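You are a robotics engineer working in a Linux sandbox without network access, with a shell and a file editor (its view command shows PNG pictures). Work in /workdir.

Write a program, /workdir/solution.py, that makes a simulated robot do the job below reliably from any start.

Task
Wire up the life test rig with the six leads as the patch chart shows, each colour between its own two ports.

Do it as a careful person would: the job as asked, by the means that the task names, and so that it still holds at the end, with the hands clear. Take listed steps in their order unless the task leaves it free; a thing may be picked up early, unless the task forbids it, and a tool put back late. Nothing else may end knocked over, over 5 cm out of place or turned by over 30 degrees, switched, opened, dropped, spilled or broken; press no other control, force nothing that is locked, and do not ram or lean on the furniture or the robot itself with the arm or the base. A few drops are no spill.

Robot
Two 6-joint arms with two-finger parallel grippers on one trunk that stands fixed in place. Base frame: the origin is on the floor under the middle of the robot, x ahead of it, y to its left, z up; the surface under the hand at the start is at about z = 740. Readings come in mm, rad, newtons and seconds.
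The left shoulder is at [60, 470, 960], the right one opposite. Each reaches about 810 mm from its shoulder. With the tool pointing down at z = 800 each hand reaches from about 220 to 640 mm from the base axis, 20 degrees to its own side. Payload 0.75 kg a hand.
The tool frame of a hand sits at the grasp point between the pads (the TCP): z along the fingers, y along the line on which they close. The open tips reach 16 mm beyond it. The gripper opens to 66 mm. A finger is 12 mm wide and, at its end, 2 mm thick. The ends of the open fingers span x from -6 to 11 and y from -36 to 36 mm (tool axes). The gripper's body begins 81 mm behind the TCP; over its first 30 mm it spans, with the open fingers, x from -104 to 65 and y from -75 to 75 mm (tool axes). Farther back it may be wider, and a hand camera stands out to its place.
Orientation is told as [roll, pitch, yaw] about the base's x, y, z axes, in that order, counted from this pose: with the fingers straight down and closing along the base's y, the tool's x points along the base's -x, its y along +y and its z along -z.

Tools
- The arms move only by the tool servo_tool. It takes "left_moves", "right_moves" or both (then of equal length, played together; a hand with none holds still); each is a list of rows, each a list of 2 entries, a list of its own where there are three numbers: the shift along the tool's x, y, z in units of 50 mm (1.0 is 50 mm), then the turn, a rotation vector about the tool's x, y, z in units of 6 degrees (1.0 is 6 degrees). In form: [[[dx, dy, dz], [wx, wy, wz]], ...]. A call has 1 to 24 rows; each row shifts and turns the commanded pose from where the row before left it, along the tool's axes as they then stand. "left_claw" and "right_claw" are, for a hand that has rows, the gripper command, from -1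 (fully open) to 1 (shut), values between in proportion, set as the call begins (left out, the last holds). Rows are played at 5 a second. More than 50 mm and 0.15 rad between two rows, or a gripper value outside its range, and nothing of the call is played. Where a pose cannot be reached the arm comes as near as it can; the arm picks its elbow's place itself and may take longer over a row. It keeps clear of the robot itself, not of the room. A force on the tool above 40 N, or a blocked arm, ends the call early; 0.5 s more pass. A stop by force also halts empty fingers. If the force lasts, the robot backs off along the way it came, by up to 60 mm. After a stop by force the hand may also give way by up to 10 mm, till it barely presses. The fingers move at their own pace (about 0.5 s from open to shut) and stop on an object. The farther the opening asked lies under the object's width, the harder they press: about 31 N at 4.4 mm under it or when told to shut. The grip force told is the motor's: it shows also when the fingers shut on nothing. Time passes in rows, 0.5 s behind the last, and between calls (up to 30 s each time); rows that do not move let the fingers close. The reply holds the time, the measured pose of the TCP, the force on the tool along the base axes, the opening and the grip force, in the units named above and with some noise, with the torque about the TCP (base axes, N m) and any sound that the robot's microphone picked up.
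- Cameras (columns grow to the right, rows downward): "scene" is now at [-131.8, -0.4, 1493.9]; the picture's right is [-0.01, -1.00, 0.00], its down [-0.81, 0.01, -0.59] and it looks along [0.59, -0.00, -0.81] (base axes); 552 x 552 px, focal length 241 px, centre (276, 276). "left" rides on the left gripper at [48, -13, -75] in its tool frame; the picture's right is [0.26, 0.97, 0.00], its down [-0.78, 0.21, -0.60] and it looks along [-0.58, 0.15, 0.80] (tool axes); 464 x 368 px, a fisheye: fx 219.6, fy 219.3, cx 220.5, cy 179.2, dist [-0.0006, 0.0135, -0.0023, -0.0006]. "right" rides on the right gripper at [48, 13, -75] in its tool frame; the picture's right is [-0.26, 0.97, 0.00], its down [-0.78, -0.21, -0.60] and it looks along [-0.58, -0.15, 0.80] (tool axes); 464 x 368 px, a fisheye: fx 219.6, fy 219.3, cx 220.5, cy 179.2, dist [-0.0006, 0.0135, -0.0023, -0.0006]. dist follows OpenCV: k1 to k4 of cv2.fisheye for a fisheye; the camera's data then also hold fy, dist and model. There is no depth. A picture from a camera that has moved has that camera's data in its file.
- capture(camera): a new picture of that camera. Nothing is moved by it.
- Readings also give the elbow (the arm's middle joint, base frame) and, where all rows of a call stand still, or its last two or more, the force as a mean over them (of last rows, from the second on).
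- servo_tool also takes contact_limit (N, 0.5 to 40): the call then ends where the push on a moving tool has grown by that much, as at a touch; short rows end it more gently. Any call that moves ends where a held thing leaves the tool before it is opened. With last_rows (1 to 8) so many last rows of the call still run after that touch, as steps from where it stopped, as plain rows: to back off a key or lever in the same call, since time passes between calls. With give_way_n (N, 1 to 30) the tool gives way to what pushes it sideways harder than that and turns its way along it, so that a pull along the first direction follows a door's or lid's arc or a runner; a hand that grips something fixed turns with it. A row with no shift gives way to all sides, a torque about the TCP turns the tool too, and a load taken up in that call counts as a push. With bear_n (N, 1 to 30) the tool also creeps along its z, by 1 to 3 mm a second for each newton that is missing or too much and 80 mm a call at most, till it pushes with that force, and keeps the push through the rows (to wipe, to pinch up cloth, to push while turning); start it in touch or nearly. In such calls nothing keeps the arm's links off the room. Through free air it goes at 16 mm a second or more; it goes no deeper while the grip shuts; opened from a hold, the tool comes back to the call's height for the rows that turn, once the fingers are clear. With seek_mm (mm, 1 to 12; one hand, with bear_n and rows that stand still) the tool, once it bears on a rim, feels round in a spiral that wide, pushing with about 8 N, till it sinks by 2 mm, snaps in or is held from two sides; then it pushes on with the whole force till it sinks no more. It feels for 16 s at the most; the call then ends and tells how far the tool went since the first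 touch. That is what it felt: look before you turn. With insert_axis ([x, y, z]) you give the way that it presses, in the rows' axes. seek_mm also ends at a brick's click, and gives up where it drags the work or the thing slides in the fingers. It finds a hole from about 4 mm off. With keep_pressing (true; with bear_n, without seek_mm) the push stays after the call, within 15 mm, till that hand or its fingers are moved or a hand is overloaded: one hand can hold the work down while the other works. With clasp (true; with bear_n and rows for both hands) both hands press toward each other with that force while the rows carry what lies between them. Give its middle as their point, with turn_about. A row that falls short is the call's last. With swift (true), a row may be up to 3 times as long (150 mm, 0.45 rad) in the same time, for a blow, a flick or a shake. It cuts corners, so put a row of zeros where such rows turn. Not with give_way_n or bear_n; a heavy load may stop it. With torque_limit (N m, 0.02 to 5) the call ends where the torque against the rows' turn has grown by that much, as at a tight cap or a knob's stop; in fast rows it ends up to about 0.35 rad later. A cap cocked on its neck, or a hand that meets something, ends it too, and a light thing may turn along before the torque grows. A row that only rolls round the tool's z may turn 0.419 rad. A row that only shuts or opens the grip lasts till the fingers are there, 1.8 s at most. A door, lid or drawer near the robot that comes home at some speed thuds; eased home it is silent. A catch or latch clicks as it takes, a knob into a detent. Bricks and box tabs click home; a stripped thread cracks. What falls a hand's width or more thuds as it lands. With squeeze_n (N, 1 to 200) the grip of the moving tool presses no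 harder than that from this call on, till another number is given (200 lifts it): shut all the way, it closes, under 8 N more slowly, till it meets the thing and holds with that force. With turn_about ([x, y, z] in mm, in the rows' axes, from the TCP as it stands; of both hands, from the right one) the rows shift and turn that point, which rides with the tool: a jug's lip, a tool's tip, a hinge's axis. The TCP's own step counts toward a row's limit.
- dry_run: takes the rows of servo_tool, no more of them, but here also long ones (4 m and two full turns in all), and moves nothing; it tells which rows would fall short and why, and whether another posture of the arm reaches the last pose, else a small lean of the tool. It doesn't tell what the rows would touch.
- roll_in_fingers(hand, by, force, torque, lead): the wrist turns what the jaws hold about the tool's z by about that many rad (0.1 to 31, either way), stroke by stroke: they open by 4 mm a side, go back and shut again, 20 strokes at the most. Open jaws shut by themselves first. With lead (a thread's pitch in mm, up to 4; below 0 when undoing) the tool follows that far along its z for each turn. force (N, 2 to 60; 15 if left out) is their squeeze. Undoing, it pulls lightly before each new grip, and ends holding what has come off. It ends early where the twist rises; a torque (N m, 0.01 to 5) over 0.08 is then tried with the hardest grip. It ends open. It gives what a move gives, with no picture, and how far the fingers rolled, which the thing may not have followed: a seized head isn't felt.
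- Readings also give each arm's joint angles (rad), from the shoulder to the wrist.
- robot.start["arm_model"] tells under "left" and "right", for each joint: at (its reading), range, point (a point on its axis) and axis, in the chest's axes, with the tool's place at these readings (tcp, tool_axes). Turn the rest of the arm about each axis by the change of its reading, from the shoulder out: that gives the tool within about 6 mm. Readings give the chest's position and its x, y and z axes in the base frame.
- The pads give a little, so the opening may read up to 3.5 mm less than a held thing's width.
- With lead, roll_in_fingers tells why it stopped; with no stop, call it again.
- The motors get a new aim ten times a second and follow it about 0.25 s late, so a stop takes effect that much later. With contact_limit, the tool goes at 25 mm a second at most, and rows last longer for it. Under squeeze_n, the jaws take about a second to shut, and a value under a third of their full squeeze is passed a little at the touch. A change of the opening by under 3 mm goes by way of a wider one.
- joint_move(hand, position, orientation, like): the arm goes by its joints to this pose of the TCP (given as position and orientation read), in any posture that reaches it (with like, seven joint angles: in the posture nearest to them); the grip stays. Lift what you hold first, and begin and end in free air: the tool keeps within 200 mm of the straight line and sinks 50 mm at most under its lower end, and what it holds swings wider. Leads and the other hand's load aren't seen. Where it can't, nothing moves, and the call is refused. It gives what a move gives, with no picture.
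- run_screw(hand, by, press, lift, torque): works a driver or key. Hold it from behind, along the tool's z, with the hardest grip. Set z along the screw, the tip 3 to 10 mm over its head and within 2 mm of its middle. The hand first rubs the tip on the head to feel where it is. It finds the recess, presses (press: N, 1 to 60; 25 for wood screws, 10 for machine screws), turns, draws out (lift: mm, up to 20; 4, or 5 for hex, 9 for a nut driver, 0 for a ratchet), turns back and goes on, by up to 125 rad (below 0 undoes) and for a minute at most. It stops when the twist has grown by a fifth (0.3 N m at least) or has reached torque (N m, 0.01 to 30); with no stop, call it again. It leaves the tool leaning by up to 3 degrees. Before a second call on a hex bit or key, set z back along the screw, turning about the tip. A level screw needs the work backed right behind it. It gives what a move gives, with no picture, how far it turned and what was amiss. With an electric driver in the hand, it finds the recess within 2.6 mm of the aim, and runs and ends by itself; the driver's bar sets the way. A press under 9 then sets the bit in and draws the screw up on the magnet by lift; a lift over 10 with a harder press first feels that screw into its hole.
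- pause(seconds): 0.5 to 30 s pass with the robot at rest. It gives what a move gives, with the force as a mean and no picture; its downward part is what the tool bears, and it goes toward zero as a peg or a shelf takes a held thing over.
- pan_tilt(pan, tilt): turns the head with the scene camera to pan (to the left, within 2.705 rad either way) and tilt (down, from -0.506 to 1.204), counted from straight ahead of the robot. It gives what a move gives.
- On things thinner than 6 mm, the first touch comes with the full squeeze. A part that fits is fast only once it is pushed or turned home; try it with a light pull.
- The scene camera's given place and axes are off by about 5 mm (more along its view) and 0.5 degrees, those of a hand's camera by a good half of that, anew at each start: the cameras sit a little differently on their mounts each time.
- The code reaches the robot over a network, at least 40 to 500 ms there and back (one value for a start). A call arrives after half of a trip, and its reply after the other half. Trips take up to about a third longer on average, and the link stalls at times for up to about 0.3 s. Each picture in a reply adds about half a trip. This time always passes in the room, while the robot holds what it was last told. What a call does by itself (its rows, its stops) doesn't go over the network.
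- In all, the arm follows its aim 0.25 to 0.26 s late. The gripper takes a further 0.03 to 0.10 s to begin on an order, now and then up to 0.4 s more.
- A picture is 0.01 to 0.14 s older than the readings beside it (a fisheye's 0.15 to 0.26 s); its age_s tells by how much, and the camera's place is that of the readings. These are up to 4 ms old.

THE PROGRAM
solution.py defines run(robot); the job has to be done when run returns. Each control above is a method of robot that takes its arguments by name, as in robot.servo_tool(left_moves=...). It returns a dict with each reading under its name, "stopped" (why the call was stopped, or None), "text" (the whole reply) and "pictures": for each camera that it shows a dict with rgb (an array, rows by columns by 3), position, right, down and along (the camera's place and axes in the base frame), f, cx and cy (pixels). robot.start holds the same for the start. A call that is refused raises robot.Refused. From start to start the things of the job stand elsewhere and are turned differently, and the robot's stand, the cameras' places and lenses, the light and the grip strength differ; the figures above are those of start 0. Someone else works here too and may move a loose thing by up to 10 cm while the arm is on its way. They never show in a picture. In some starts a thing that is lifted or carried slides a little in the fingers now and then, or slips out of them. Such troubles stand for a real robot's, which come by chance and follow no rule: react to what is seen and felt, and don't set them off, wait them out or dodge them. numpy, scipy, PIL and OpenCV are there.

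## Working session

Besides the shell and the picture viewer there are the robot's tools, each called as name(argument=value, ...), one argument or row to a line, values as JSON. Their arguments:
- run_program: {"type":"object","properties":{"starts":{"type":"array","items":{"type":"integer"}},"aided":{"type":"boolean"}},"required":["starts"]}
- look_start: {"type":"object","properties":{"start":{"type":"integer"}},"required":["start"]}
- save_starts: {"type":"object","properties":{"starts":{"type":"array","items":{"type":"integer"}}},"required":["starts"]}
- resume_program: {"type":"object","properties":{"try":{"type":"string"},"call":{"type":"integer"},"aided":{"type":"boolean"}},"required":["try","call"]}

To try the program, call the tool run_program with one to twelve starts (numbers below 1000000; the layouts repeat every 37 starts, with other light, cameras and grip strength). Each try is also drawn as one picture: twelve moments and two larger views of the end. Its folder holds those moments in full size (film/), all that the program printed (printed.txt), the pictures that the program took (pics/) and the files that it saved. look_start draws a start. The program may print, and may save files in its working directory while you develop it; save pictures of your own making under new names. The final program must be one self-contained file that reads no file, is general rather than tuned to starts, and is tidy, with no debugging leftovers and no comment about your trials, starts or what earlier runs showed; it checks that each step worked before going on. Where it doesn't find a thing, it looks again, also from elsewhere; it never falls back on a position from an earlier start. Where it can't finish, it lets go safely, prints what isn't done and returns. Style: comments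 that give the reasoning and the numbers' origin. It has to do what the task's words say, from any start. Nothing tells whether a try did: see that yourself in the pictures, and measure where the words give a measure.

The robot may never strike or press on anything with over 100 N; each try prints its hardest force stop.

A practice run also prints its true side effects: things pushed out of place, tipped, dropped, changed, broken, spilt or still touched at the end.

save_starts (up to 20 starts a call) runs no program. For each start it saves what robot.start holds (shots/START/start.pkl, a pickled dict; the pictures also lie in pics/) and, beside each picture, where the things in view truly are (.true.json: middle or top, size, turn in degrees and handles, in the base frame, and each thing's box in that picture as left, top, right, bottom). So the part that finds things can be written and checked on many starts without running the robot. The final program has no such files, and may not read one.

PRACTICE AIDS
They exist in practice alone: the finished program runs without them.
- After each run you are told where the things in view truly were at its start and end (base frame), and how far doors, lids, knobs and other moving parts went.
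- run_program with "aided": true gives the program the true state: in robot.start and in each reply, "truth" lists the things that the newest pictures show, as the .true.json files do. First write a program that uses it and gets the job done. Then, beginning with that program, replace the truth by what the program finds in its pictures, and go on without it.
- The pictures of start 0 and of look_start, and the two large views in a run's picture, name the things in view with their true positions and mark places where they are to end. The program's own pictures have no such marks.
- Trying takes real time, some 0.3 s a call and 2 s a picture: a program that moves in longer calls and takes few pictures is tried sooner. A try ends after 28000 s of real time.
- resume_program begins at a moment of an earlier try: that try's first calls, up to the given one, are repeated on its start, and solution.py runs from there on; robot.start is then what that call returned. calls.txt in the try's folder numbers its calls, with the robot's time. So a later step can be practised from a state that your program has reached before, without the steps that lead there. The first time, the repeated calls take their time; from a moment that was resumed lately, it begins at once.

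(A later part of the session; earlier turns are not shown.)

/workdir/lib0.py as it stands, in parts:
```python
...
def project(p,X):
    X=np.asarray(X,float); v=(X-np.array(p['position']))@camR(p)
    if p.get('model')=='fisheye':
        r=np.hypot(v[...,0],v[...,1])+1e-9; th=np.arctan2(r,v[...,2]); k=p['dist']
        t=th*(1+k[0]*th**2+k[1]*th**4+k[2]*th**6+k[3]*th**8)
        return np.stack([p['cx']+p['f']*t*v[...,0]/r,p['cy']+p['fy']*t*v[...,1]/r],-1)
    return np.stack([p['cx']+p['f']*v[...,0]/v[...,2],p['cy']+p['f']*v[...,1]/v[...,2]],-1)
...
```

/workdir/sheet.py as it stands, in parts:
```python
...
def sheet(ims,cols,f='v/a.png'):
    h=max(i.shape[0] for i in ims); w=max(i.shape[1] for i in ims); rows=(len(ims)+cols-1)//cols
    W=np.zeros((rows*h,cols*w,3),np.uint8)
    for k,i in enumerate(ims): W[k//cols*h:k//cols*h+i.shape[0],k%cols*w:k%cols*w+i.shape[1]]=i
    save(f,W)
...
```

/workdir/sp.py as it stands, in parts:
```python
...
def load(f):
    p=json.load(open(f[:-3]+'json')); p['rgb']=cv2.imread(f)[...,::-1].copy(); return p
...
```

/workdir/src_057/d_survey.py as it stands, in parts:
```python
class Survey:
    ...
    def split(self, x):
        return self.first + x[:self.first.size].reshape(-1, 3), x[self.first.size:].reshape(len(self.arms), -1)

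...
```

run_program(
  starts=[400,300,307,285,287,290,291,293,295,297,298,301],
)

```text
start 400: the program ran to its end; ended at 3027 s after 1755 calls; force stops 0; side effects: none; picture: runs/059_start400/film.png
truly, at the start (base frame, mm): red lead middle [324.0, 286.0, 743.0]; red plug middle [210.0, 320.0, 746.0], turned -114.0 degrees; red plug middle [194.0, 286.0, 746.0], turned -114.0 degrees; green lead middle [456.0, -423.0, 743.0]; green plug middle [329.0, -411.0, 746.0], turned -87.0 degrees; green plug middle [331.0, -449.0, 746.0], turned -87.0 degrees; black lead middle [537.0, -326.0, 743.0]; black plug middle [430.0, -255.0, 746.0], turned -115.0 degrees; black plug middle [414.0, -290.0, 746.0], turned -115.0 degrees; yellow lead middle [509.0, 387.0, 743.0]; yellow plug middle [381.0, 395.0, 746.0], turned -85.0 degrees; yellow plug middle [384.0, 357.0, 746.0], turned -85.0 degrees; blue lead middle [514.0, 232.0, 742.0]; blue plug middle [395.0, 256.0, 746.0], turned -103.0 degrees; blue plug middle [386.0, 219.0, 746.0], turned -103.0 degrees; white lead middle [364.0, -294.0, 743.0]
truly, at the end (base frame, mm): red lead middle [392.0, 95.0, 812.0]; red plug middle [452.0, 82.0, 813.0], turned -94.0 degrees; red plug middle [304.0, 19.0, 798.0], turned -73.0 degrees; green lead middle [385.0, 92.0, 826.0]; green plug middle [306.0, 62.0, 798.0], turned 62.0 degrees; green plug middle [450.0, 127.0, 813.0], turned 86.0 degrees; black lead middle [451.0, -63.0, 825.0]; black plug middle [450.0, -56.0, 813.0], turned -107.0 degrees; black plug middle [454.0, 37.0, 813.0], turned 180.0 degrees; yellow lead middle [394.0, -119.0, 825.0]; yellow plug middle [443.0, -139.0, 813.0], turned 88.0 degrees; yellow plug middle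 [302.0, -24.0, 798.0], turned -110.0 degrees; blue lead middle [387.0, -164.0, 802.0]; blue plug middle [439.0, -181.0, 813.0], turned -90.0 degrees; blue plug middle [300.0, -67.0, 798.0], turned -13.0 degrees; white lead middle [380.0, -143.0, 828.0]
white lead: the plug is gone
white lead: no plug to be had
white lead: the plug lies otherwise than it seemed
white lead: no plug to be had
white lead: no plug to be had
white lead: no plug to be had
white lead: no plug to be had
white lead: no plug to be had
white lead: no plug to be had
white lead: no plug to be had
yellow lead: the plug sits askew in the fingers
yellow lead: the plug lies otherwise than it seemed
blue lead: the panel is not where it was
blue lead: the plug sits askew in the fingers
blue lead: the plug sits askew in the fingers
blue lead: the plug sits askew in the fingers
green lead: the plug is gone
white lead: no plug to be had
white lead: no plug to be had
white lead: no plug to be had
white lead: no plug to be had
white lead: no plug to be had
white lead: the plug sits askew in the fingers
12 of 12 plugs have snapped in

start 300: the program ran to its end; ended at 1605 s after 916 calls; force stops 1, the hardest at 40 N; side effects: none; picture: runs/059_start300/film.png
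truly, at the start (base frame, mm): red lead middle [377.0, 360.0, 743.0]; red plug middle [249.0, 349.0, 746.0], turned -76.0 degrees; red plug middle [258.0, 312.0, 746.0], turned -76.0 degrees; green lead middle [407.0, -409.0, 743.0]; green plug middle [283.0, -380.0, 746.0], turned -95.0 degrees; green plug middle [280.0, -418.0, 746.0], turned -95.0 degrees; black lead middle [370.0, -126.0, 743.0]; black plug middle [248.0, -111.0, 746.0], turned -53.0 degrees; black plug middle [271.0, -141.0, 746.0], turned -53.0 degrees; yellow lead middle [358.0, 492.0, 743.0]; yellow plug middle [230.0, 488.0, 746.0], turned -80.0 degrees; yellow plug middle [237.0, 450.0, 746.0], turned -80.0 degrees; blue lead middle [549.0, 244.0, 743.0]; blue plug middle [425.0, 276.0, 746.0], turned -96.0 degrees; blue plug middle [421.0, 239.0, 746.0], turned -96.0 degrees; white lead middle [451.0, -323.0, 743.0]
truly, at the end (base frame, mm): red lead middle [458.0, 145.0, 811.0]; red plug middle [356.0, 85.0, 798.0], turned 176.0 degrees; red plug middle [503.0, 111.0, 813.0], turned -80.0 degrees; green lead middle [465.0, 178.0, 805.0]; green plug middle [360.0, 128.0, 798.0], turned 176.0 degrees; green plug middle [493.0, 155.0, 814.0], turned -89.0 degrees; black lead middle [525.0, -30.0, 845.0]; black plug middle [493.0, -17.0, 813.0], turned -98.0 degrees; black plug middle [513.0, 67.0, 813.0], turned -169.0 degrees; yellow lead middle [440.0, -54.0, 852.0]; yellow plug middle [353.0, 42.0, 798.0], turned 87.0 degrees; yellow plug middle [493.0, -101.0, 813.0], turned 3.0 degrees; blue lead middle [436.0, -97.0, 820.0]; blue plug middle [493.0, -143.0, 813.0], turned -91.0 degrees; blue plug middle [350.0, 0.0, 798.0], turned 85.0 degrees; white lead middle [429.0, -4.0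, 825.0]
12 of 12 plugs have snapped in

start 307: the program ran to its end; ended at 1408 s after 836 calls; force stops 0; side effects: none; picture: runs/059_start307/film.png
truly, at the start (base frame, mm): red lead middle [362.0, 303.0, 743.0]; red plug middle [257.0, 377.0, 746.0], turned -117.0 degrees; red plug middle [240.0, 343.0, 746.0], turned -117.0 degrees; green lead middle [359.0, -186.0, 743.0]; green plug middle [236.0, -222.0, 746.0], turned -65.0 degrees; green plug middle [252.0, -257.0, 746.0], turned -65.0 degrees; black lead middle [391.0, -81.0, 743.0]; black plug middle [282.0, -124.0, 746.0], turned -59.0 degrees; black plug middle [301.0, -157.0, 746.0], turned -59.0 degrees; yellow lead middle [366.0, 580.0, 743.0]; yellow plug middle [256.0, 515.0, 746.0], turned -51.0 degrees; yellow plug middle [279.0, 485.0, 746.0], turned -51.0 degrees; blue lead middle [397.0, 252.0, 744.0]; blue plug middle [285.0, 255.0, 746.0], turned -110.0 degrees; blue plug middle [272.0, 220.0, 746.0], turned -110.0 degrees; white lead middle [454.0, -307.0, 743.0]
truly, at the end (base frame, mm): red lead middle [451.0, 202.0, 827.0]; red plug middle [363.0, 151.0, 798.0], turned 89.0 degrees; green lead middle [452.0, 265.0, 809.0]; green plug middle [361.0, 194.0, 798.0], turned 91.0 degrees; black lead middle [564.0, 101.0, 844.0]; black plug middle [493.0, 33.0, 813.0], turned 91.0 degrees; yellow lead middle [467.0, 69.0, 843.0]; yellow plug middle [365.0, 108.0, 798.0], turned 109.0 degrees; yellow plug middle [493.0, -51.0, 813.0], turned 97.0 degrees; blue lead middle [415.0, -58.0, 821.0]; blue plug middle [367.0, 65.0, 798.0], turned 101.0 degrees; blue plug middle [493.0, -93.0, 813.0], turned -175.0 degrees; white lead middle [444.0, -32.0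, 809.0]; white plug middle [369.0, 22.0, 798.0], turned -91.0 degrees; white plug middle [493.0, -9.0, 813.0], turned -91.0 degrees; bright switch middle [272.0, 645.0, 744.0], turned -96.0 degrees
black lead: the plug is gone
12 of 12 plugs have snapped in

start 285: the program ran to its end; ended at 1107 s after 807 calls; force stops 0; side effects: none; picture: runs/059_start285/film.png
truly, at the start (base frame, mm): red lead middle [454.0, 362.0, 743.0]; red plug middle [332.0, 389.0, 746.0], turned -100.0 degrees; red plug middle [324.0, 352.0, 746.0], turned -92.0 degrees; green lead middle [581.0, -428.0, 743.0]; green plug middle [467.0, -370.0, 746.0], turned -108.0 degrees; green plug middle [455.0, -406.0, 746.0], turned -108.0 degrees; black lead middle [454.0, -270.0, 743.0]; black plug middle [344.0, -205.0, 746.0], turned -112.0 degrees; black plug middle [329.0, -240.0, 746.0], turned -112.0 degrees; yellow lead middle [452.0, 419.0, 743.0]; yellow plug middle [353.0, 497.0, 746.0], turned -116.0 degrees; yellow plug middle [332.0, 466.0, 746.0], turned -115.0 degrees; blue lead middle [601.0, 236.0, 743.0]; blue plug middle [484.0, 279.0, 746.0], turned -110.0 degrees; blue plug middle [471.0, 244.0, 746.0], turned -110.0 degrees; white lead middle [443.0, -346.0, 743.0]
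truly, at the end (base frame, mm): red lead middle [494.0, 136.0, 814.0]; red plug middle [420.0, 49.0, 798.0], turned -179.0 degrees; red plug middle [561.0, 121.0, 813.0], turned 91.0 degrees; green lead middle [506.0, 146.0, 813.0]; green plug middle [418.0, 92.0, 798.0], turned 90.0 degrees; green plug middle [555.0, 166.0, 813.0], turned -175.0 degrees; black lead middle [625.0, 32.0, 825.0]; black plug middle [563.0, -25.0, 813.0], turned 162.0 degrees; yellow lead middle [540.0, 6.0, 849.0]; yellow plug middle [422.0, 7.0, 798.0], turned -89.0 degrees; yellow plug middle [558.0, -109.0, 813.0], turned -29.0 degrees; blue lead middle [490.0, -140.0, 823.0]; blue plug middle [425.0, -36.0, 798.0], turned 89.0 degrees; blue plug middle [556.0, -151.0, 813.0], turned -88.0 degrees; white lead middle [540.0, -127.0, 829.0]; white plug middle [561.0, -67.0, 813.0], turned -90.0 degrees
12 of 12 plugs have snapped in

start 287: the program ran to its end; ended at 1371 s after 893 calls; force stops 0; side effects: none; picture: runs/059_start287/film.png
truly, at the start (base frame, mm): red lead middle [468.0, 355.0, 743.0]; red plug middle [344.0, 387.0, 746.0], turned -96.0 degrees; red plug middle [340.0, 349.0, 746.0], turned -96.0 degrees; green lead middle [466.0, -459.0, 743.0]; green plug middle [364.0, -381.0, 746.0], turned -119.0 degrees; green plug middle [346.0, -414.0, 746.0], turned -119.0 degrees; black lead middle [526.0, -205.0, 743.0]; black plug middle [401.0, -171.0, 746.0], turned -96.0 degrees; black plug middle [398.0, -209.0, 746.0], turned -98.0 degrees; yellow lead middle [519.0, 477.0, 743.0]; yellow plug middle [390.0, 484.0, 746.0], turned -85.0 degrees; yellow plug middle [394.0, 446.0, 746.0], turned -85.0 degrees; blue lead middle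 [468.0, 207.0, 743.0]; blue plug middle [345.0, 229.0, 746.0], turned -99.0 degrees; blue plug middle [339.0, 191.0, 746.0], turned -99.0 degrees; white lead middle [424.0, -206.0, 743.0]
truly, at the end (base frame, mm): red lead middle [455.0, 55.0, 845.0]; red plug middle [532.0, 103.0, 813.0], turned -85.0 degrees; red plug middle [406.0, 69.0, 798.0], turned 85.0 degrees; green lead middle [503.0, 67.0, 864.0]; green plug middle [408.0, 112.0, 798.0], turned 87.0 degrees; green plug middle [531.0, 148.0, 813.0], turned 108.0 degrees; black lead middle [597.0, 16.0, 814.0]; black plug middle [546.0, -26.0, 813.0], turned 159.0 degrees; black plug middle [533.0, 58.0, 813.0], turned 178.0 degrees; yellow lead middle [486.0, -88.0, 825.0]; yellow plug middle [404.0, 26.0, 798.0], turned 92.0 degrees; yellow plug middle [551.0, -110.0, 814.0], turned -82.0 degrees; blue lead middle [480.0, -113.0, 825.0]; blue plug middle [401.0, -17.0, 798.0], turned 172.0 degrees; blue plug middle [554.0, -151.0, 813.0], turned 88.0 degrees; white lead middle [506.0, -119.0, 816.0]
12 of 12 plugs have snapped in

start 290: the program ran to its end; ended at 1304 s after 838 calls; force stops 0; side effects: none; picture: runs/059_start290/film.png
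truly, at the start (base frame, mm): red lead middle [631.0, 469.0, 743.0]; red plug middle [503.0, 472.0, 746.0], turned -84.0 degrees; red plug middle [507.0, 436.0, 746.0], turned -78.0 degrees; green lead middle [436.0, -272.0, 743.0]; green plug middle [308.0, -278.0, 746.0], turned -79.0 degrees; green plug middle [315.0, -315.0, 746.0], turned -79.0 degrees; black lead middle [403.0, -164.0, 743.0]; black plug middle [303.0, -83.0, 746.0], turned -121.0 degrees; black plug middle [284.0, -116.0, 746.0], turned -121.0 degrees; yellow lead middle [635.0, 550.0, 743.0]; yellow plug middle [509.0, 575.0, 746.0], turned -93.0 degrees; yellow plug middle [507.0, 537.0, 746.0], turned -93.0 degrees; blue lead middle [514.0, 402.0, 743.0]; blue plug middle [386.0, 390.0, 746.0], turned -76.0 degrees; blue plug middle [396.0, 353.0, 746.0], turned -76.0 degrees; white lead middle [639.0, -191.0, 743.0]
truly, at the end (base frame, mm): red lead middle [510.0, 143.0, 847.0]; red plug middle [548.0, 240.0, 813.0], turned -78.0 degrees; red plug middle [420.0, 131.0, 798.0], turned 93.0 degrees; green lead middle [498.0, 212.0, 840.0]; green plug middle [544.0, 285.0, 813.0], turned -81.0 degrees; green plug middle [419.0, 174.0, 798.0], turned 91.0 degrees; black lead middle [620.0, 135.0, 856.0]; black plug middle [547.0, 94.0, 813.0], turned -180.0 degrees; black plug middle [552.0, 195.0, 813.0], turned -87.0 degrees; yellow lead middle [495.0, 101.0, 820.0]; yellow plug middle [421.0, 88.0, 798.0], turned -157.0 degrees; yellow plug middle [546.0, 10.0, 813.0], turned -21.0 degrees; blue lead middle [513.0, -33.0, 808.0]; blue plug middle [545.0, -32.0, 813.0], turned -83.0 degrees; blue plug middle [423.0, 45.0, 798.0], turned 8.0 degrees; white lead middle [529.0, 4.0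, 822.0]
red lead: the plug lies otherwise than it seemed
12 of 12 plugs have snapped in

start 291: the program ran to its end; ended at 1104 s after 783 calls; force stops 0; side effects: none; picture: runs/059_start291/film.png
truly, at the start (base frame, mm): red lead middle [594.0, 407.0, 743.0]; red plug middle [489.0, 480.0, 746.0], turned -116.0 degrees; red plug middle [472.0, 446.0, 746.0], turned -116.0 degrees; green lead middle [426.0, -335.0, 743.0]; green plug middle [307.0, -286.0, 746.0], turned -104.0 degrees; green plug middle [298.0, -323.0, 746.0], turned -104.0 degrees; black lead middle [461.0, -75.0, 743.0]; black plug middle [331.0, -87.0, 746.0], turned -65.0 degrees; black plug middle [348.0, -121.0, 746.0], turned -65.0 degrees; yellow lead middle [486.0, 629.0, 743.0]; yellow plug middle [362.0, 596.0, 746.0], turned -67.0 degrees; yellow plug middle [377.0, 562.0, 746.0], turned -67.0 degrees; blue lead middle [592.0, 349.0, 744.0]; blue plug middle [468.0, 375.0, 746.0], turned -94.0 degrees; blue plug middle [465.0, 337.0, 746.0], turned -94.0 degrees; white lead middle [418.0, -201.0, 743.0]
truly, at the end (base frame, mm): red lead middle [498.0, 248.0, 804.0]; red plug middle [407.0, 179.0, 798.0], turned 95.0 degrees; green lead middle [499.0, 226.0, 821.0]; green plug middle [551.0, 279.0, 813.0], turned -147.0 degrees; green plug middle [402.0, 221.0, 798.0], turned 6.0 degrees; black lead middle [551.0, 99.0, 841.0]; black plug middle [575.0, 103.0, 813.0], turned 88.0 degrees; yellow lead middle [453.0, 36.0, 831.0]; yellow plug middle [553.0, 21.0, 813.0], turned -22.0 degrees; yellow plug middle [411.0, 136.0, 798.0], turned -151.0 degrees; blue lead middle [517.0, 74.0, 863.0]; blue plug middle [415.0, 93.0, 798.0], turned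 115.0 degrees; blue plug middle [542.0, -19.0, 813.0], turned -70.0 degrees; white lead middle [533.0, 5.0, 825.0]; white plug middle [420.0, 50.0, 798.0], turned 10.0 degrees; white plug middle [564.0, 62.0, 814.0], turned -57.0 degrees
red lead: the plug is gone
green lead: the plug sits askew in the fingers
12 of 12 plugs have snapped in

start 293: the program ran to its end; ended at 1174 s after 834 calls; force stops 0; side effects: none; picture: runs/059_start293/film.png
truly, at the start (base frame, mm): red lead middle [594.0, 319.0, 743.0]; red plug middle [485.0, 386.0, 746.0], turned -113.0 degrees; red plug middle [470.0, 351.0, 746.0], turned -113.0 degrees; green lead middle [626.0, -341.0, 743.0]; green plug middle [504.0, -381.0, 746.0], turned -63.0 degrees; green plug middle [522.0, -415.0, 746.0], turned -63.0 degrees; black lead middle [561.0, -231.0, 743.0]; black plug middle [451.0, -165.0, 746.0], turned -112.0 degrees; black plug middle [437.0, -200.0, 746.0], turned -112.0 degrees; yellow lead middle [428.0, 492.0, 743.0]; yellow plug middle [299.0, 483.0, 746.0], turned -77.0 degrees; yellow plug middle [308.0, 446.0, 746.0], turned -77.0 degrees; blue lead middle [528.0, 222.0, 743.0]; blue plug middle [434.0, 211.0, 746.0], turned -120.0 degrees; blue plug middle [415.0, 178.0, 746.0], turned -120.0 degrees; white lead middle [425.0, -261.0, 743.0]
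truly, at the end (base frame, mm): red lead middle [511.0, 37.0, 831.0]; red plug middle [412.0, 54.0, 798.0], turned 87.0 degrees; green lead middle [520.0, 80.0, 865.0]; green plug middle [413.0, 97.0, 798.0], turned 86.0 degrees; black lead middle [612.0, 43.0, 821.0]; black plug middle [552.0, 87.0, 813.0], turned -92.0 degrees; yellow lead middle [499.0, -74.0, 817.0]; yellow plug middle [548.0, -84.0, 813.0], turned -85.0 degrees; yellow plug middle [411.0, 11.0, 798.0], turned 91.0 degrees; blue lead middle [500.0, -103.0, 841.0]; blue plug middle [547.0, -126.0, 813.0], turned -94.0 degrees; blue plug middle [410.0, -32.0, 798.0], turned 90.0 degrees; white lead middle [501.0, -121.0, 803.0]; white plug middle [549.0, -42.0, 813.0], turned -85.0 degrees; white plug middle [409.0, -75.0, 799.0], turned 180.0 degrees; bright switch middle [322.0, 595.0, 744.0], turned -96.0 degrees
white lead: the plug has pivoted in the fingers
12 of 12 plugs have snapped in

start 295: the program ran to its end; ended at 1480 s after 936 calls; force stops 1, the hardest at 41 N; side effects: none; picture: runs/059_start295/film.png
truly, at the start (base frame, mm): red lead middle [553.0, 252.0, 744.0]; red plug middle [429.0, 279.0, 746.0], turned -95.0 degrees; red plug middle [424.0, 241.0, 746.0], turned -98.0 degrees; green lead middle [365.0, -354.0, 743.0]; green plug middle [238.0, -340.0, 746.0], turned -88.0 degrees; green plug middle [239.0, -378.0, 746.0], turned -88.0 degrees; black lead middle [424.0, -287.0, 743.0]; black plug middle [299.0, -251.0, 746.0], turned -88.0 degrees; black plug middle [300.0, -289.0, 746.0], turned -88.0 degrees; yellow lead middle [553.0, 291.0, 744.0]; yellow plug middle [455.0, 375.0, 746.0], turned -120.0 degrees; yellow plug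 middle [437.0, 342.0, 746.0], turned -114.0 degrees; blue lead middle [426.0, 100.0, 743.0]; blue plug middle [321.0, 116.0, 746.0], turned -123.0 degrees; blue plug middle [300.0, 84.0, 746.0], turned -123.0 degrees; white lead middle [386.0, -518.0, 743.0]
truly, at the end (base frame, mm): red lead middle [452.0, -47.0, 849.0]; red plug middle [500.0, 21.0, 813.0], turned -95.0 degrees; red plug middle [369.0, -55.0, 798.0], turned 173.0 degrees; green lead middle [477.0, 49.0, 837.0]; green plug middle [372.0, -13.0, 798.0], turned 76.0 degrees; green plug middle [500.0, 66.0, 813.0], turned -97.0 degrees; black lead middle [561.0, -44.0, 830.0]; black plug middle [495.0, -105.0, 813.0], turned -114.0 degrees; black plug middle [501.0, -24.0, 813.0], turned -102.0 degrees; yellow lead middle [462.0, -80.0, 848.0]; yellow plug middle [367.0, -98.0, 798.0], turned 85.0 degrees; blue lead middle [457.0, -165.0, 839.0]; blue plug middle [491.0, -231.0, 813.0], turned -26.0 degrees; blue plug middle [364.0, -141.0, 798.0], turned 81.0 degrees; white lead middle [420.0, -164.0, 819.0]; white plug middle [362.0, -184.0, 798.0], turned 176.0 degrees
black lead: the plug sits askew in the fingers
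white lead: the plug has pivoted in the fingers
yellow lead: the plug sits askew in the fingers
12 of 12 plugs have snapped in

start 297: the program ran to its end; ended at 1215 s after 764 calls; force stops 0; side effects: none; picture: runs/059_start297/film.png
truly, at the start (base frame, mm): red lead middle [366.0, 350.0, 743.0]; red plug middle [262.0, 426.0, 746.0], turned -114.0 degrees; red plug middle [246.0, 391.0, 746.0], turned -116.0 degrees; green lead middle [485.0, -427.0, 743.0]; green plug middle [390.0, -340.0, 747.0], turned -125.0 degrees; green plug middle [369.0, -372.0, 746.0], turned -124.0 degrees; black lead middle [375.0, -151.0, 743.0]; black plug middle [251.0, -111.0, 746.0], turned -91.0 degrees; black plug middle [250.0, -149.0, 746.0], turned -91.0 degrees; yellow lead middle [506.0, 536.0, 743.0]; yellow plug middle [378.0, 530.0, 746.0], turned -79.0 degrees; yellow plug middle [385.0, 493.0, 746.0], turned -79.0 degrees; blue lead middle [375.0, 372.0, 744.0]; blue plug middle [263.0, 310.0, 747.0], turned -51.0 degrees; blue plug middle [288.0, 279.0, 746.0], turned -59.0 degrees; white lead middle [374.0, -316.0, 743.0]
truly, at the end (base frame, mm): red lead middle [461.0, 82.0, 845.0]; red plug middle [370.0, 110.0, 798.0], turned 88.0 degrees; green lead middle [466.0, 128.0, 863.0]; green plug middle [374.0, 153.0, 798.0], turned 86.0 degrees; black lead middle [525.0, 11.0, 845.0]; black plug middle [493.0, 24.0, 813.0], turned 94.0 degrees; yellow lead middle [444.0, -7.0, 805.0]; yellow plug middle [501.0, -59.0, 813.0], turned 98.0 degrees; yellow plug middle [366.0, 67.0, 798.0], turned 97.0 degrees; blue lead middle [451.0, -61.0, 813.0]; blue plug middle [504.0, -101.0, 813.0], turned 8.0 degrees; blue plug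 middle [362.0, 25.0, 798.0], turned 87.0 degrees; white lead middle [431.0, 30.0, 824.0]; white plug middle [358.0, -18.0, 798.0], turned 87.0 degrees; white plug middle [497.0, -18.0, 813.0], turned -85.0 degrees; bright switch middle [272.0, 645.0, 744.0], turned -96.0 degrees
12 of 12 plugs have snapped in

start 298: the program ran to its end; ended at 1318 s after 895 calls; force stops 0; side effects: none; picture: runs/059_start298/film.png
truly, at the start (base frame, mm): red lead middle [364.0, 365.0, 743.0]; red plug middle [239.0, 336.0, 746.0], turned -69.0 degrees; red plug middle [253.0, 301.0, 746.0], turned -69.0 degrees; green lead middle [491.0, -403.0, 743.0]; green plug middle [377.0, -344.0, 746.0], turned -109.0 degrees; green plug middle [365.0, -380.0, 746.0], turned -109.0 degrees; black lead middle [420.0, -149.0, 743.0]; black plug middle [293.0, -131.0, 746.0], turned -90.0 degrees; black plug middle [294.0, -169.0, 746.0], turned -90.0 degrees; yellow lead middle [496.0, 557.0, 743.0]; yellow plug middle [373.0, 519.0, 746.0], turned -64.0 degrees; yellow plug middle [389.0, 485.0, 746.0], turned -64.0 degrees; blue lead middle [480.0, 246.0, 743.0]; blue plug middle [361.0, 272.0, 746.0], turned -105.0 degrees; blue plug middle [351.0, 236.0, 746.0], turned -105.0 degrees; white lead middle [544.0, -321.0, 743.0]
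truly, at the end (base frame, mm): red lead middle [455.0, 166.0, 832.0]; red plug middle [353.0, 119.0, 798.0], turned 171.0 degrees; red plug middle [496.0, 153.0, 813.0], turned -91.0 degrees; green lead middle [449.0, 195.0, 805.0]; green plug middle [358.0, 162.0, 798.0], turned 81.0 degrees; black lead middle [561.0, 64.0, 825.0]; yellow lead middle [437.0, -27.0, 818.0]; yellow plug middle [493.0, -51.0, 814.0], turned -83.0 degrees; yellow plug middle [349.0, 76.0, 798.0], turned 11.0 degrees; blue lead middle [404.0, -72.0, 823.0]; blue plug middle [493.0, -93.0, 813.0], turned -176.0 degrees; blue plug middle [344.0, 33.0, 798.0], turned -1.0 degrees; white lead middle [449.0, -67.0, 818.0]; white plug middle [339.0, -9.0, 798.0], turned -8.0 degrees; bright switch middle [272.0, 645.0, 744.0], turned -96.0 degrees; bright switch middle [330.0, 682.0, 744.0], turned -92.0 degrees
yellow lead: the plug lies otherwise than it seemed
yellow lead: the plug lies otherwise than it seemed
12 of 12 plugs have snapped in

start 301: the program ran to its end; ended at 1160 s after 821 calls; force stops 0; side effects: none; picture: runs/059_start301/film.png
truly, at the start (base frame, mm): red lead middle [580.0, 329.0, 743.0]; red plug middle [471.0, 396.0, 746.0], turned -113.0 degrees; red plug middle [456.0, 361.0, 746.0], turned -113.0 degrees; green lead middle [443.0, -411.0, 743.0]; green plug middle [315.0, -400.0, 746.0], turned -86.0 degrees; green plug middle [317.0, -438.0, 746.0], turned -86.0 degrees; black lead middle [592.0, -301.0, 743.0]; black plug middle [503.0, -209.0, 746.0], turned -127.0 degrees; black plug middle [480.0, -239.0, 746.0], turned -127.0 degrees; yellow lead middle [418.0, 453.0, 743.0]; yellow plug middle [293.0, 483.0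, 746.0], turned -95.0 degrees; yellow plug middle [289.0, 446.0, 746.0], turned -95.0 degrees; blue lead middle [490.0, 275.0, 743.0]; blue plug middle [369.0, 317.0, 746.0], turned -101.0 degrees; blue plug middle [362.0, 280.0, 746.0], turned -101.0 degrees; white lead middle [425.0, -199.0, 743.0]
truly, at the end (base frame, mm): red lead middle [514.0, 145.0, 809.0]; red plug middle [416.0, 90.0, 798.0], turned 170.0 degrees; red plug middle [549.0, 108.0, 813.0], turned -90.0 degrees; green lead middle [521.0, 181.0, 805.0]; green plug middle [544.0, 153.0, 813.0], turned -89.0 degrees; green plug middle [422.0, 133.0, 798.0], turned 83.0 degrees; black lead middle [604.0, 2.0, 814.0]; black plug middle [543.0, -17.0, 813.0], turned -167.0 degrees; yellow lead middle [527.0, 18.0, 843.0]; yellow plug middle [410.0, 47.0, 798.0], turned -176.0 degrees; yellow plug middle [543.0, -101.0, 813.0], turned -31.0 degrees; blue lead middle [472.0, -107.0, 821.0]; blue plug middle [404.0, 5.0, 798.0], turned 81.0 degrees; blue plug middle [543.0, -143.0, 813.0], turned -89.0 degrees; white lead middle [497.0, -110.0, 817.0]; white plug middle [543.0, -59.0, 813.0], turned -91.0 degrees
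black lead: the plug lies otherwise than it seemed
12 of 12 plugs have snapped in
```

```bash
cd /workdir; cp solution.py sol_059.py; rm -rf src_059; cp -r src src_059; ls runs/059_start400; ls runs/059_start400/film; ls runs/059_start400/pics | tail -4; cat sp.py; python -c "
from PIL import Image
import glob
for f in sorted(glob.glob('runs/059_start400/film/*'))[-3:]+['runs/059_start400/film.png']:
    try: print(f, Image.open(f).size)
    except Exception as e: print(f)
"
```

```text
calls.txt
film
film.png
pics
printed.txt
solution.py
00_0s.png
01_650s.png
02_1330s.png
03_1496s.png
04_1861s.png
05_2096s.png
06_2297s.png
07_2450s.png
08_2621s.png
09_2706s.png
10_2877s.png
11_3027s.png
987_scene.json
987_scene.png
989_scene.json
989_scene.png
# sp.py SCALE COLS RUN_START a:b ... [s|h]: pictures of a final-build run by call number
import sys,glob,json,cv2,os,numpy as np
from sheet import sheet
from sh import rundir
def load(f):
    p=json.load(open(f[:-3]+'json')); p['rgb']=cv2.imread(f)[...,::-1].copy(); return p
def files(r): return sorted(glob.glob(rundir(r)+'/pics/*.png'),key=lambda f:int(os.path.basename(f).split('_')[0]))
if __name__=='__main__':
    from lib0 import project
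    sc=float(sys.argv[1]); cols=int(sys.argv[2]); ims=[]; only=None; W=150
    for a in sys.argv[3:]:
        if '_' in a: F=files(a); r=a; continue
        if a in('s','h','a'): only=a if a!='a' else None; continue
        if a[0]=='w': W=int(a[1:]); continue
        lo,hi=map(int,a.split(':')) if ':' in a else (int(a),int(a))
        for f in F:
            n=int(os.path.basename(f).split('_')[0]); cam=os.path.basename(f).split('_')[1][0]
            if not lo<=n<=hi or only=='s' and cam!='s' or only=='h' and cam=='s': continue
            p=load(f); im=p['rgb']
            if cam=='s':
                c=project(p,[400,50,780]).astype(int); H=int(W*368/464); im=cv2.resize(im[max(c[1]-H-20,0):c[1]+H-20,max(c[0]-W,0):c[0]+W],(464,368),interpolation=cv2.INTER_CUBIC)
            else: im=im[::-1,::-1]
            im=cv2.resize(im,None,fx=sc,fy=sc,interpolation=cv2.INTER_CUBIC)
            cv2.putText(im,f"{r} {n} {cam} "+('' if cam=='s' else str(np.round(p['position']).astype(int))),(5,14),0,0.5,(255,255,0),2); ims.append(im)
    print(len(ims)); sheet(ims,cols)
runs/059_start400/film/09_2706s.png (640, 400)
runs/059_start400/film/10_2877s.png (640, 400)
runs/059_start400/film/11_3027s.png (640, 400)
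runs/059_start400/film.png (1280, 1000)
```

View /workdir/runs/059_start400/film.png

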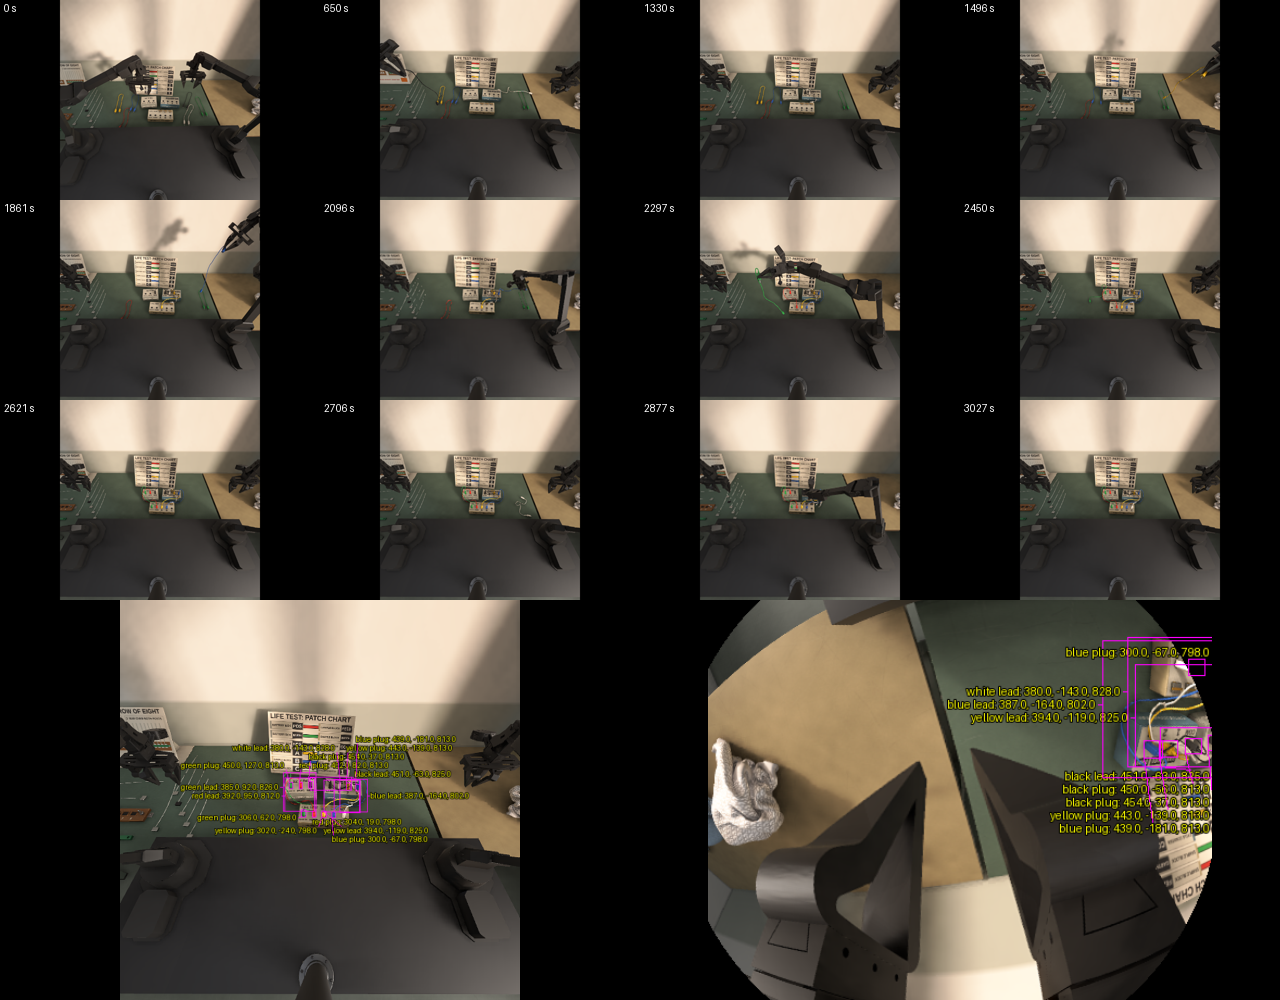

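```bash
cd /workdir; cat > ends.py <<'EOF'
import sys,glob,cv2,numpy as np,os
from sp import load
from lib0 import project
from sheet import sheet
ims=[]
C={400:(380,-20),300:(430,10),307:(430,70),285:(490,0),287:(480,0),290:(490,110),291:(490,120),293:(480,20),295:(430,-90),297:(430,50),298:(430,50),301:(480,10)}
for d in sorted(glob.glob(f'runs/0{sys.argv[1]}_start*')):
    f=sorted(glob.glob(d+'/pics/*scene.png'),key=lambda f:int(os.path.basename(f).split('_')[0]))[-1]
    p=load(f); s=int(d.split('start')[1]); c=project(p,[*C.get(s,(450,30)),800]).astype(int); W=66 if s in C else 85; H=int(W*.75)
    im=cv2.resize(p['rgb'][c[1]-H:c[1]+H,c[0]-W:c[0]+W],(480,360),interpolation=cv2.INTER_CUBIC)
    cv2.putText(im,str(s),(5,20),0,0.7,(255,255,0),2); ims.append(im)
sheet(ims,4)
EOF
python ends.py 59; for s in 300 295; do grep -n -i -E "stop" runs/059_start$s/calls.txt | cut -c1-250 | head -3; done; grep -il -E "thud|pop|slip" runs/059_start*/calls.txt; head -c 600 runs/059_start300/calls.txt
```

```text
1 2.2 s joint_move
2 4.5 s joint_move
3 6.0 s pan_tilt
4 7.3 s pause
5 7.7 s capture
6 12.2 s pan_tilt
7 13.6 s pause
8 14.0 s capture
9 16.1 s pan_tilt
10 17.4 s pause
11 17.8 s capture
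12 22.6 s servo_tool
13 23.8 s servo_tool
14 24.2 s capture
15 27.8 s servo_tool
16 28.9 s servo_tool
17 29.2 s capture
18 34.4 s servo_tool
19 35.5 s servo_tool
20 35.8 s capture
21 42.0 s servo_tool
22 44.4 s servo_tool
23 45.5 s servo_tool
24 45.9 s capture
25 52.2 s servo_tool
26 56.8 s servo_tool
27 57.8 s servo_tool
28 58.2 s capture
29 62.1 s servo_tool
30 63.2 s servo_tool
31 63.5 s capture
32 68.5 s s
```

View /workdir/v/a.png

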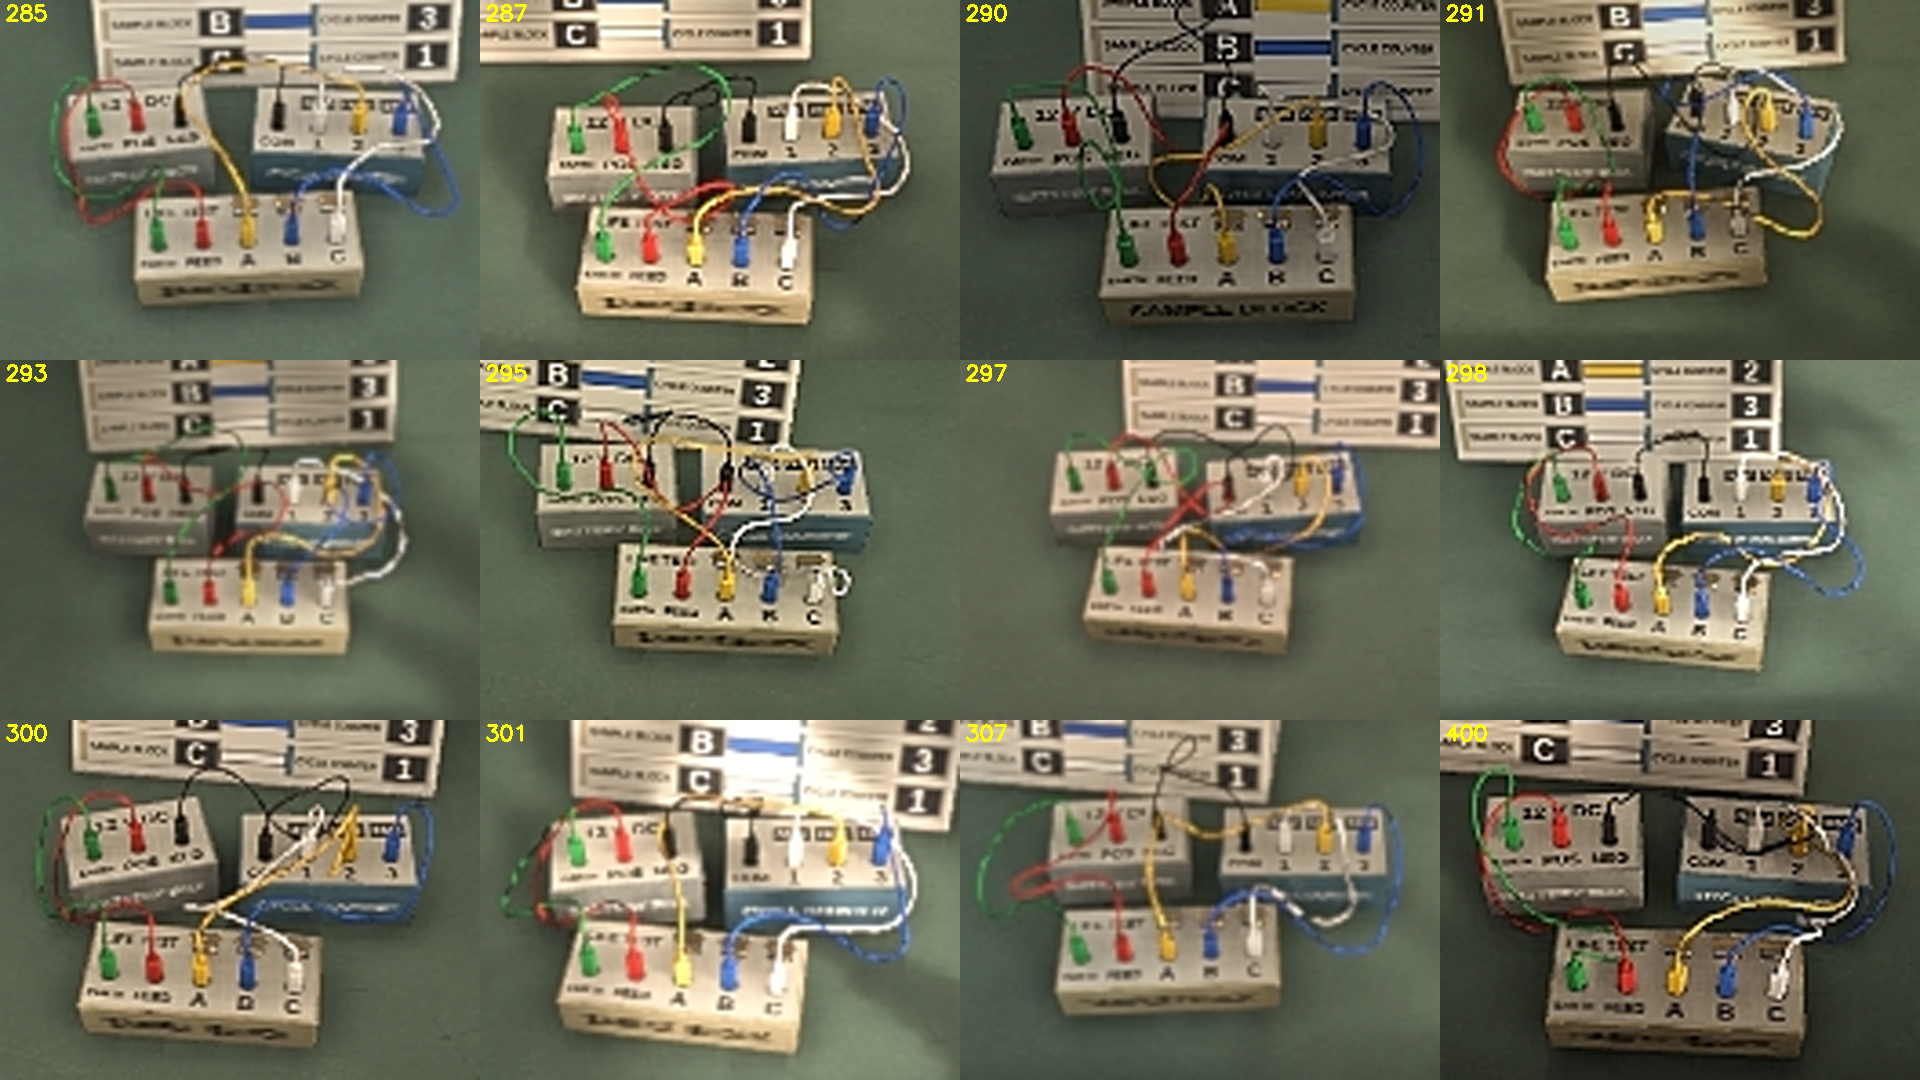

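```bash
cd /workdir; cmp solution.py runs/059_start400/solution.py && echo same; for s in 400 300 307 285 287 290 291 293 295 297 298 301; do ls -d runs/*_start$s | wc -l; done | tr '\n' ' '; echo; grep -nE "^(import|from) " solution.py; grep -nEi "open\(|imread|imwrite|pickle|truth|\bstart [0-9]|trial|debug|TODO" solution.py | cut -c1-140; python sp.py 0.8 5 59_400 s w170 60:420
```

```text
same
1 1 1 1 1 1 1 1 1 1 1 1 
9:import base64
10:import contextlib
11:import functools
12:import itertools
14:import cv2
15:import numpy as np
16:from scipy import ndimage
17:from scipy.optimize import linear_sum_assignment, minimize
18:from scipy.spatial import ConvexHull
19:from scipy.spatial.transform import Rotation
393:        ink = cv2.imdecode(np.frombuffer(base64.b64decode(tracing), np.uint8), cv2.IMREAD_GRAYSCALE).astype(np.float32) / 255
42
```

View /workdir/v/a.png

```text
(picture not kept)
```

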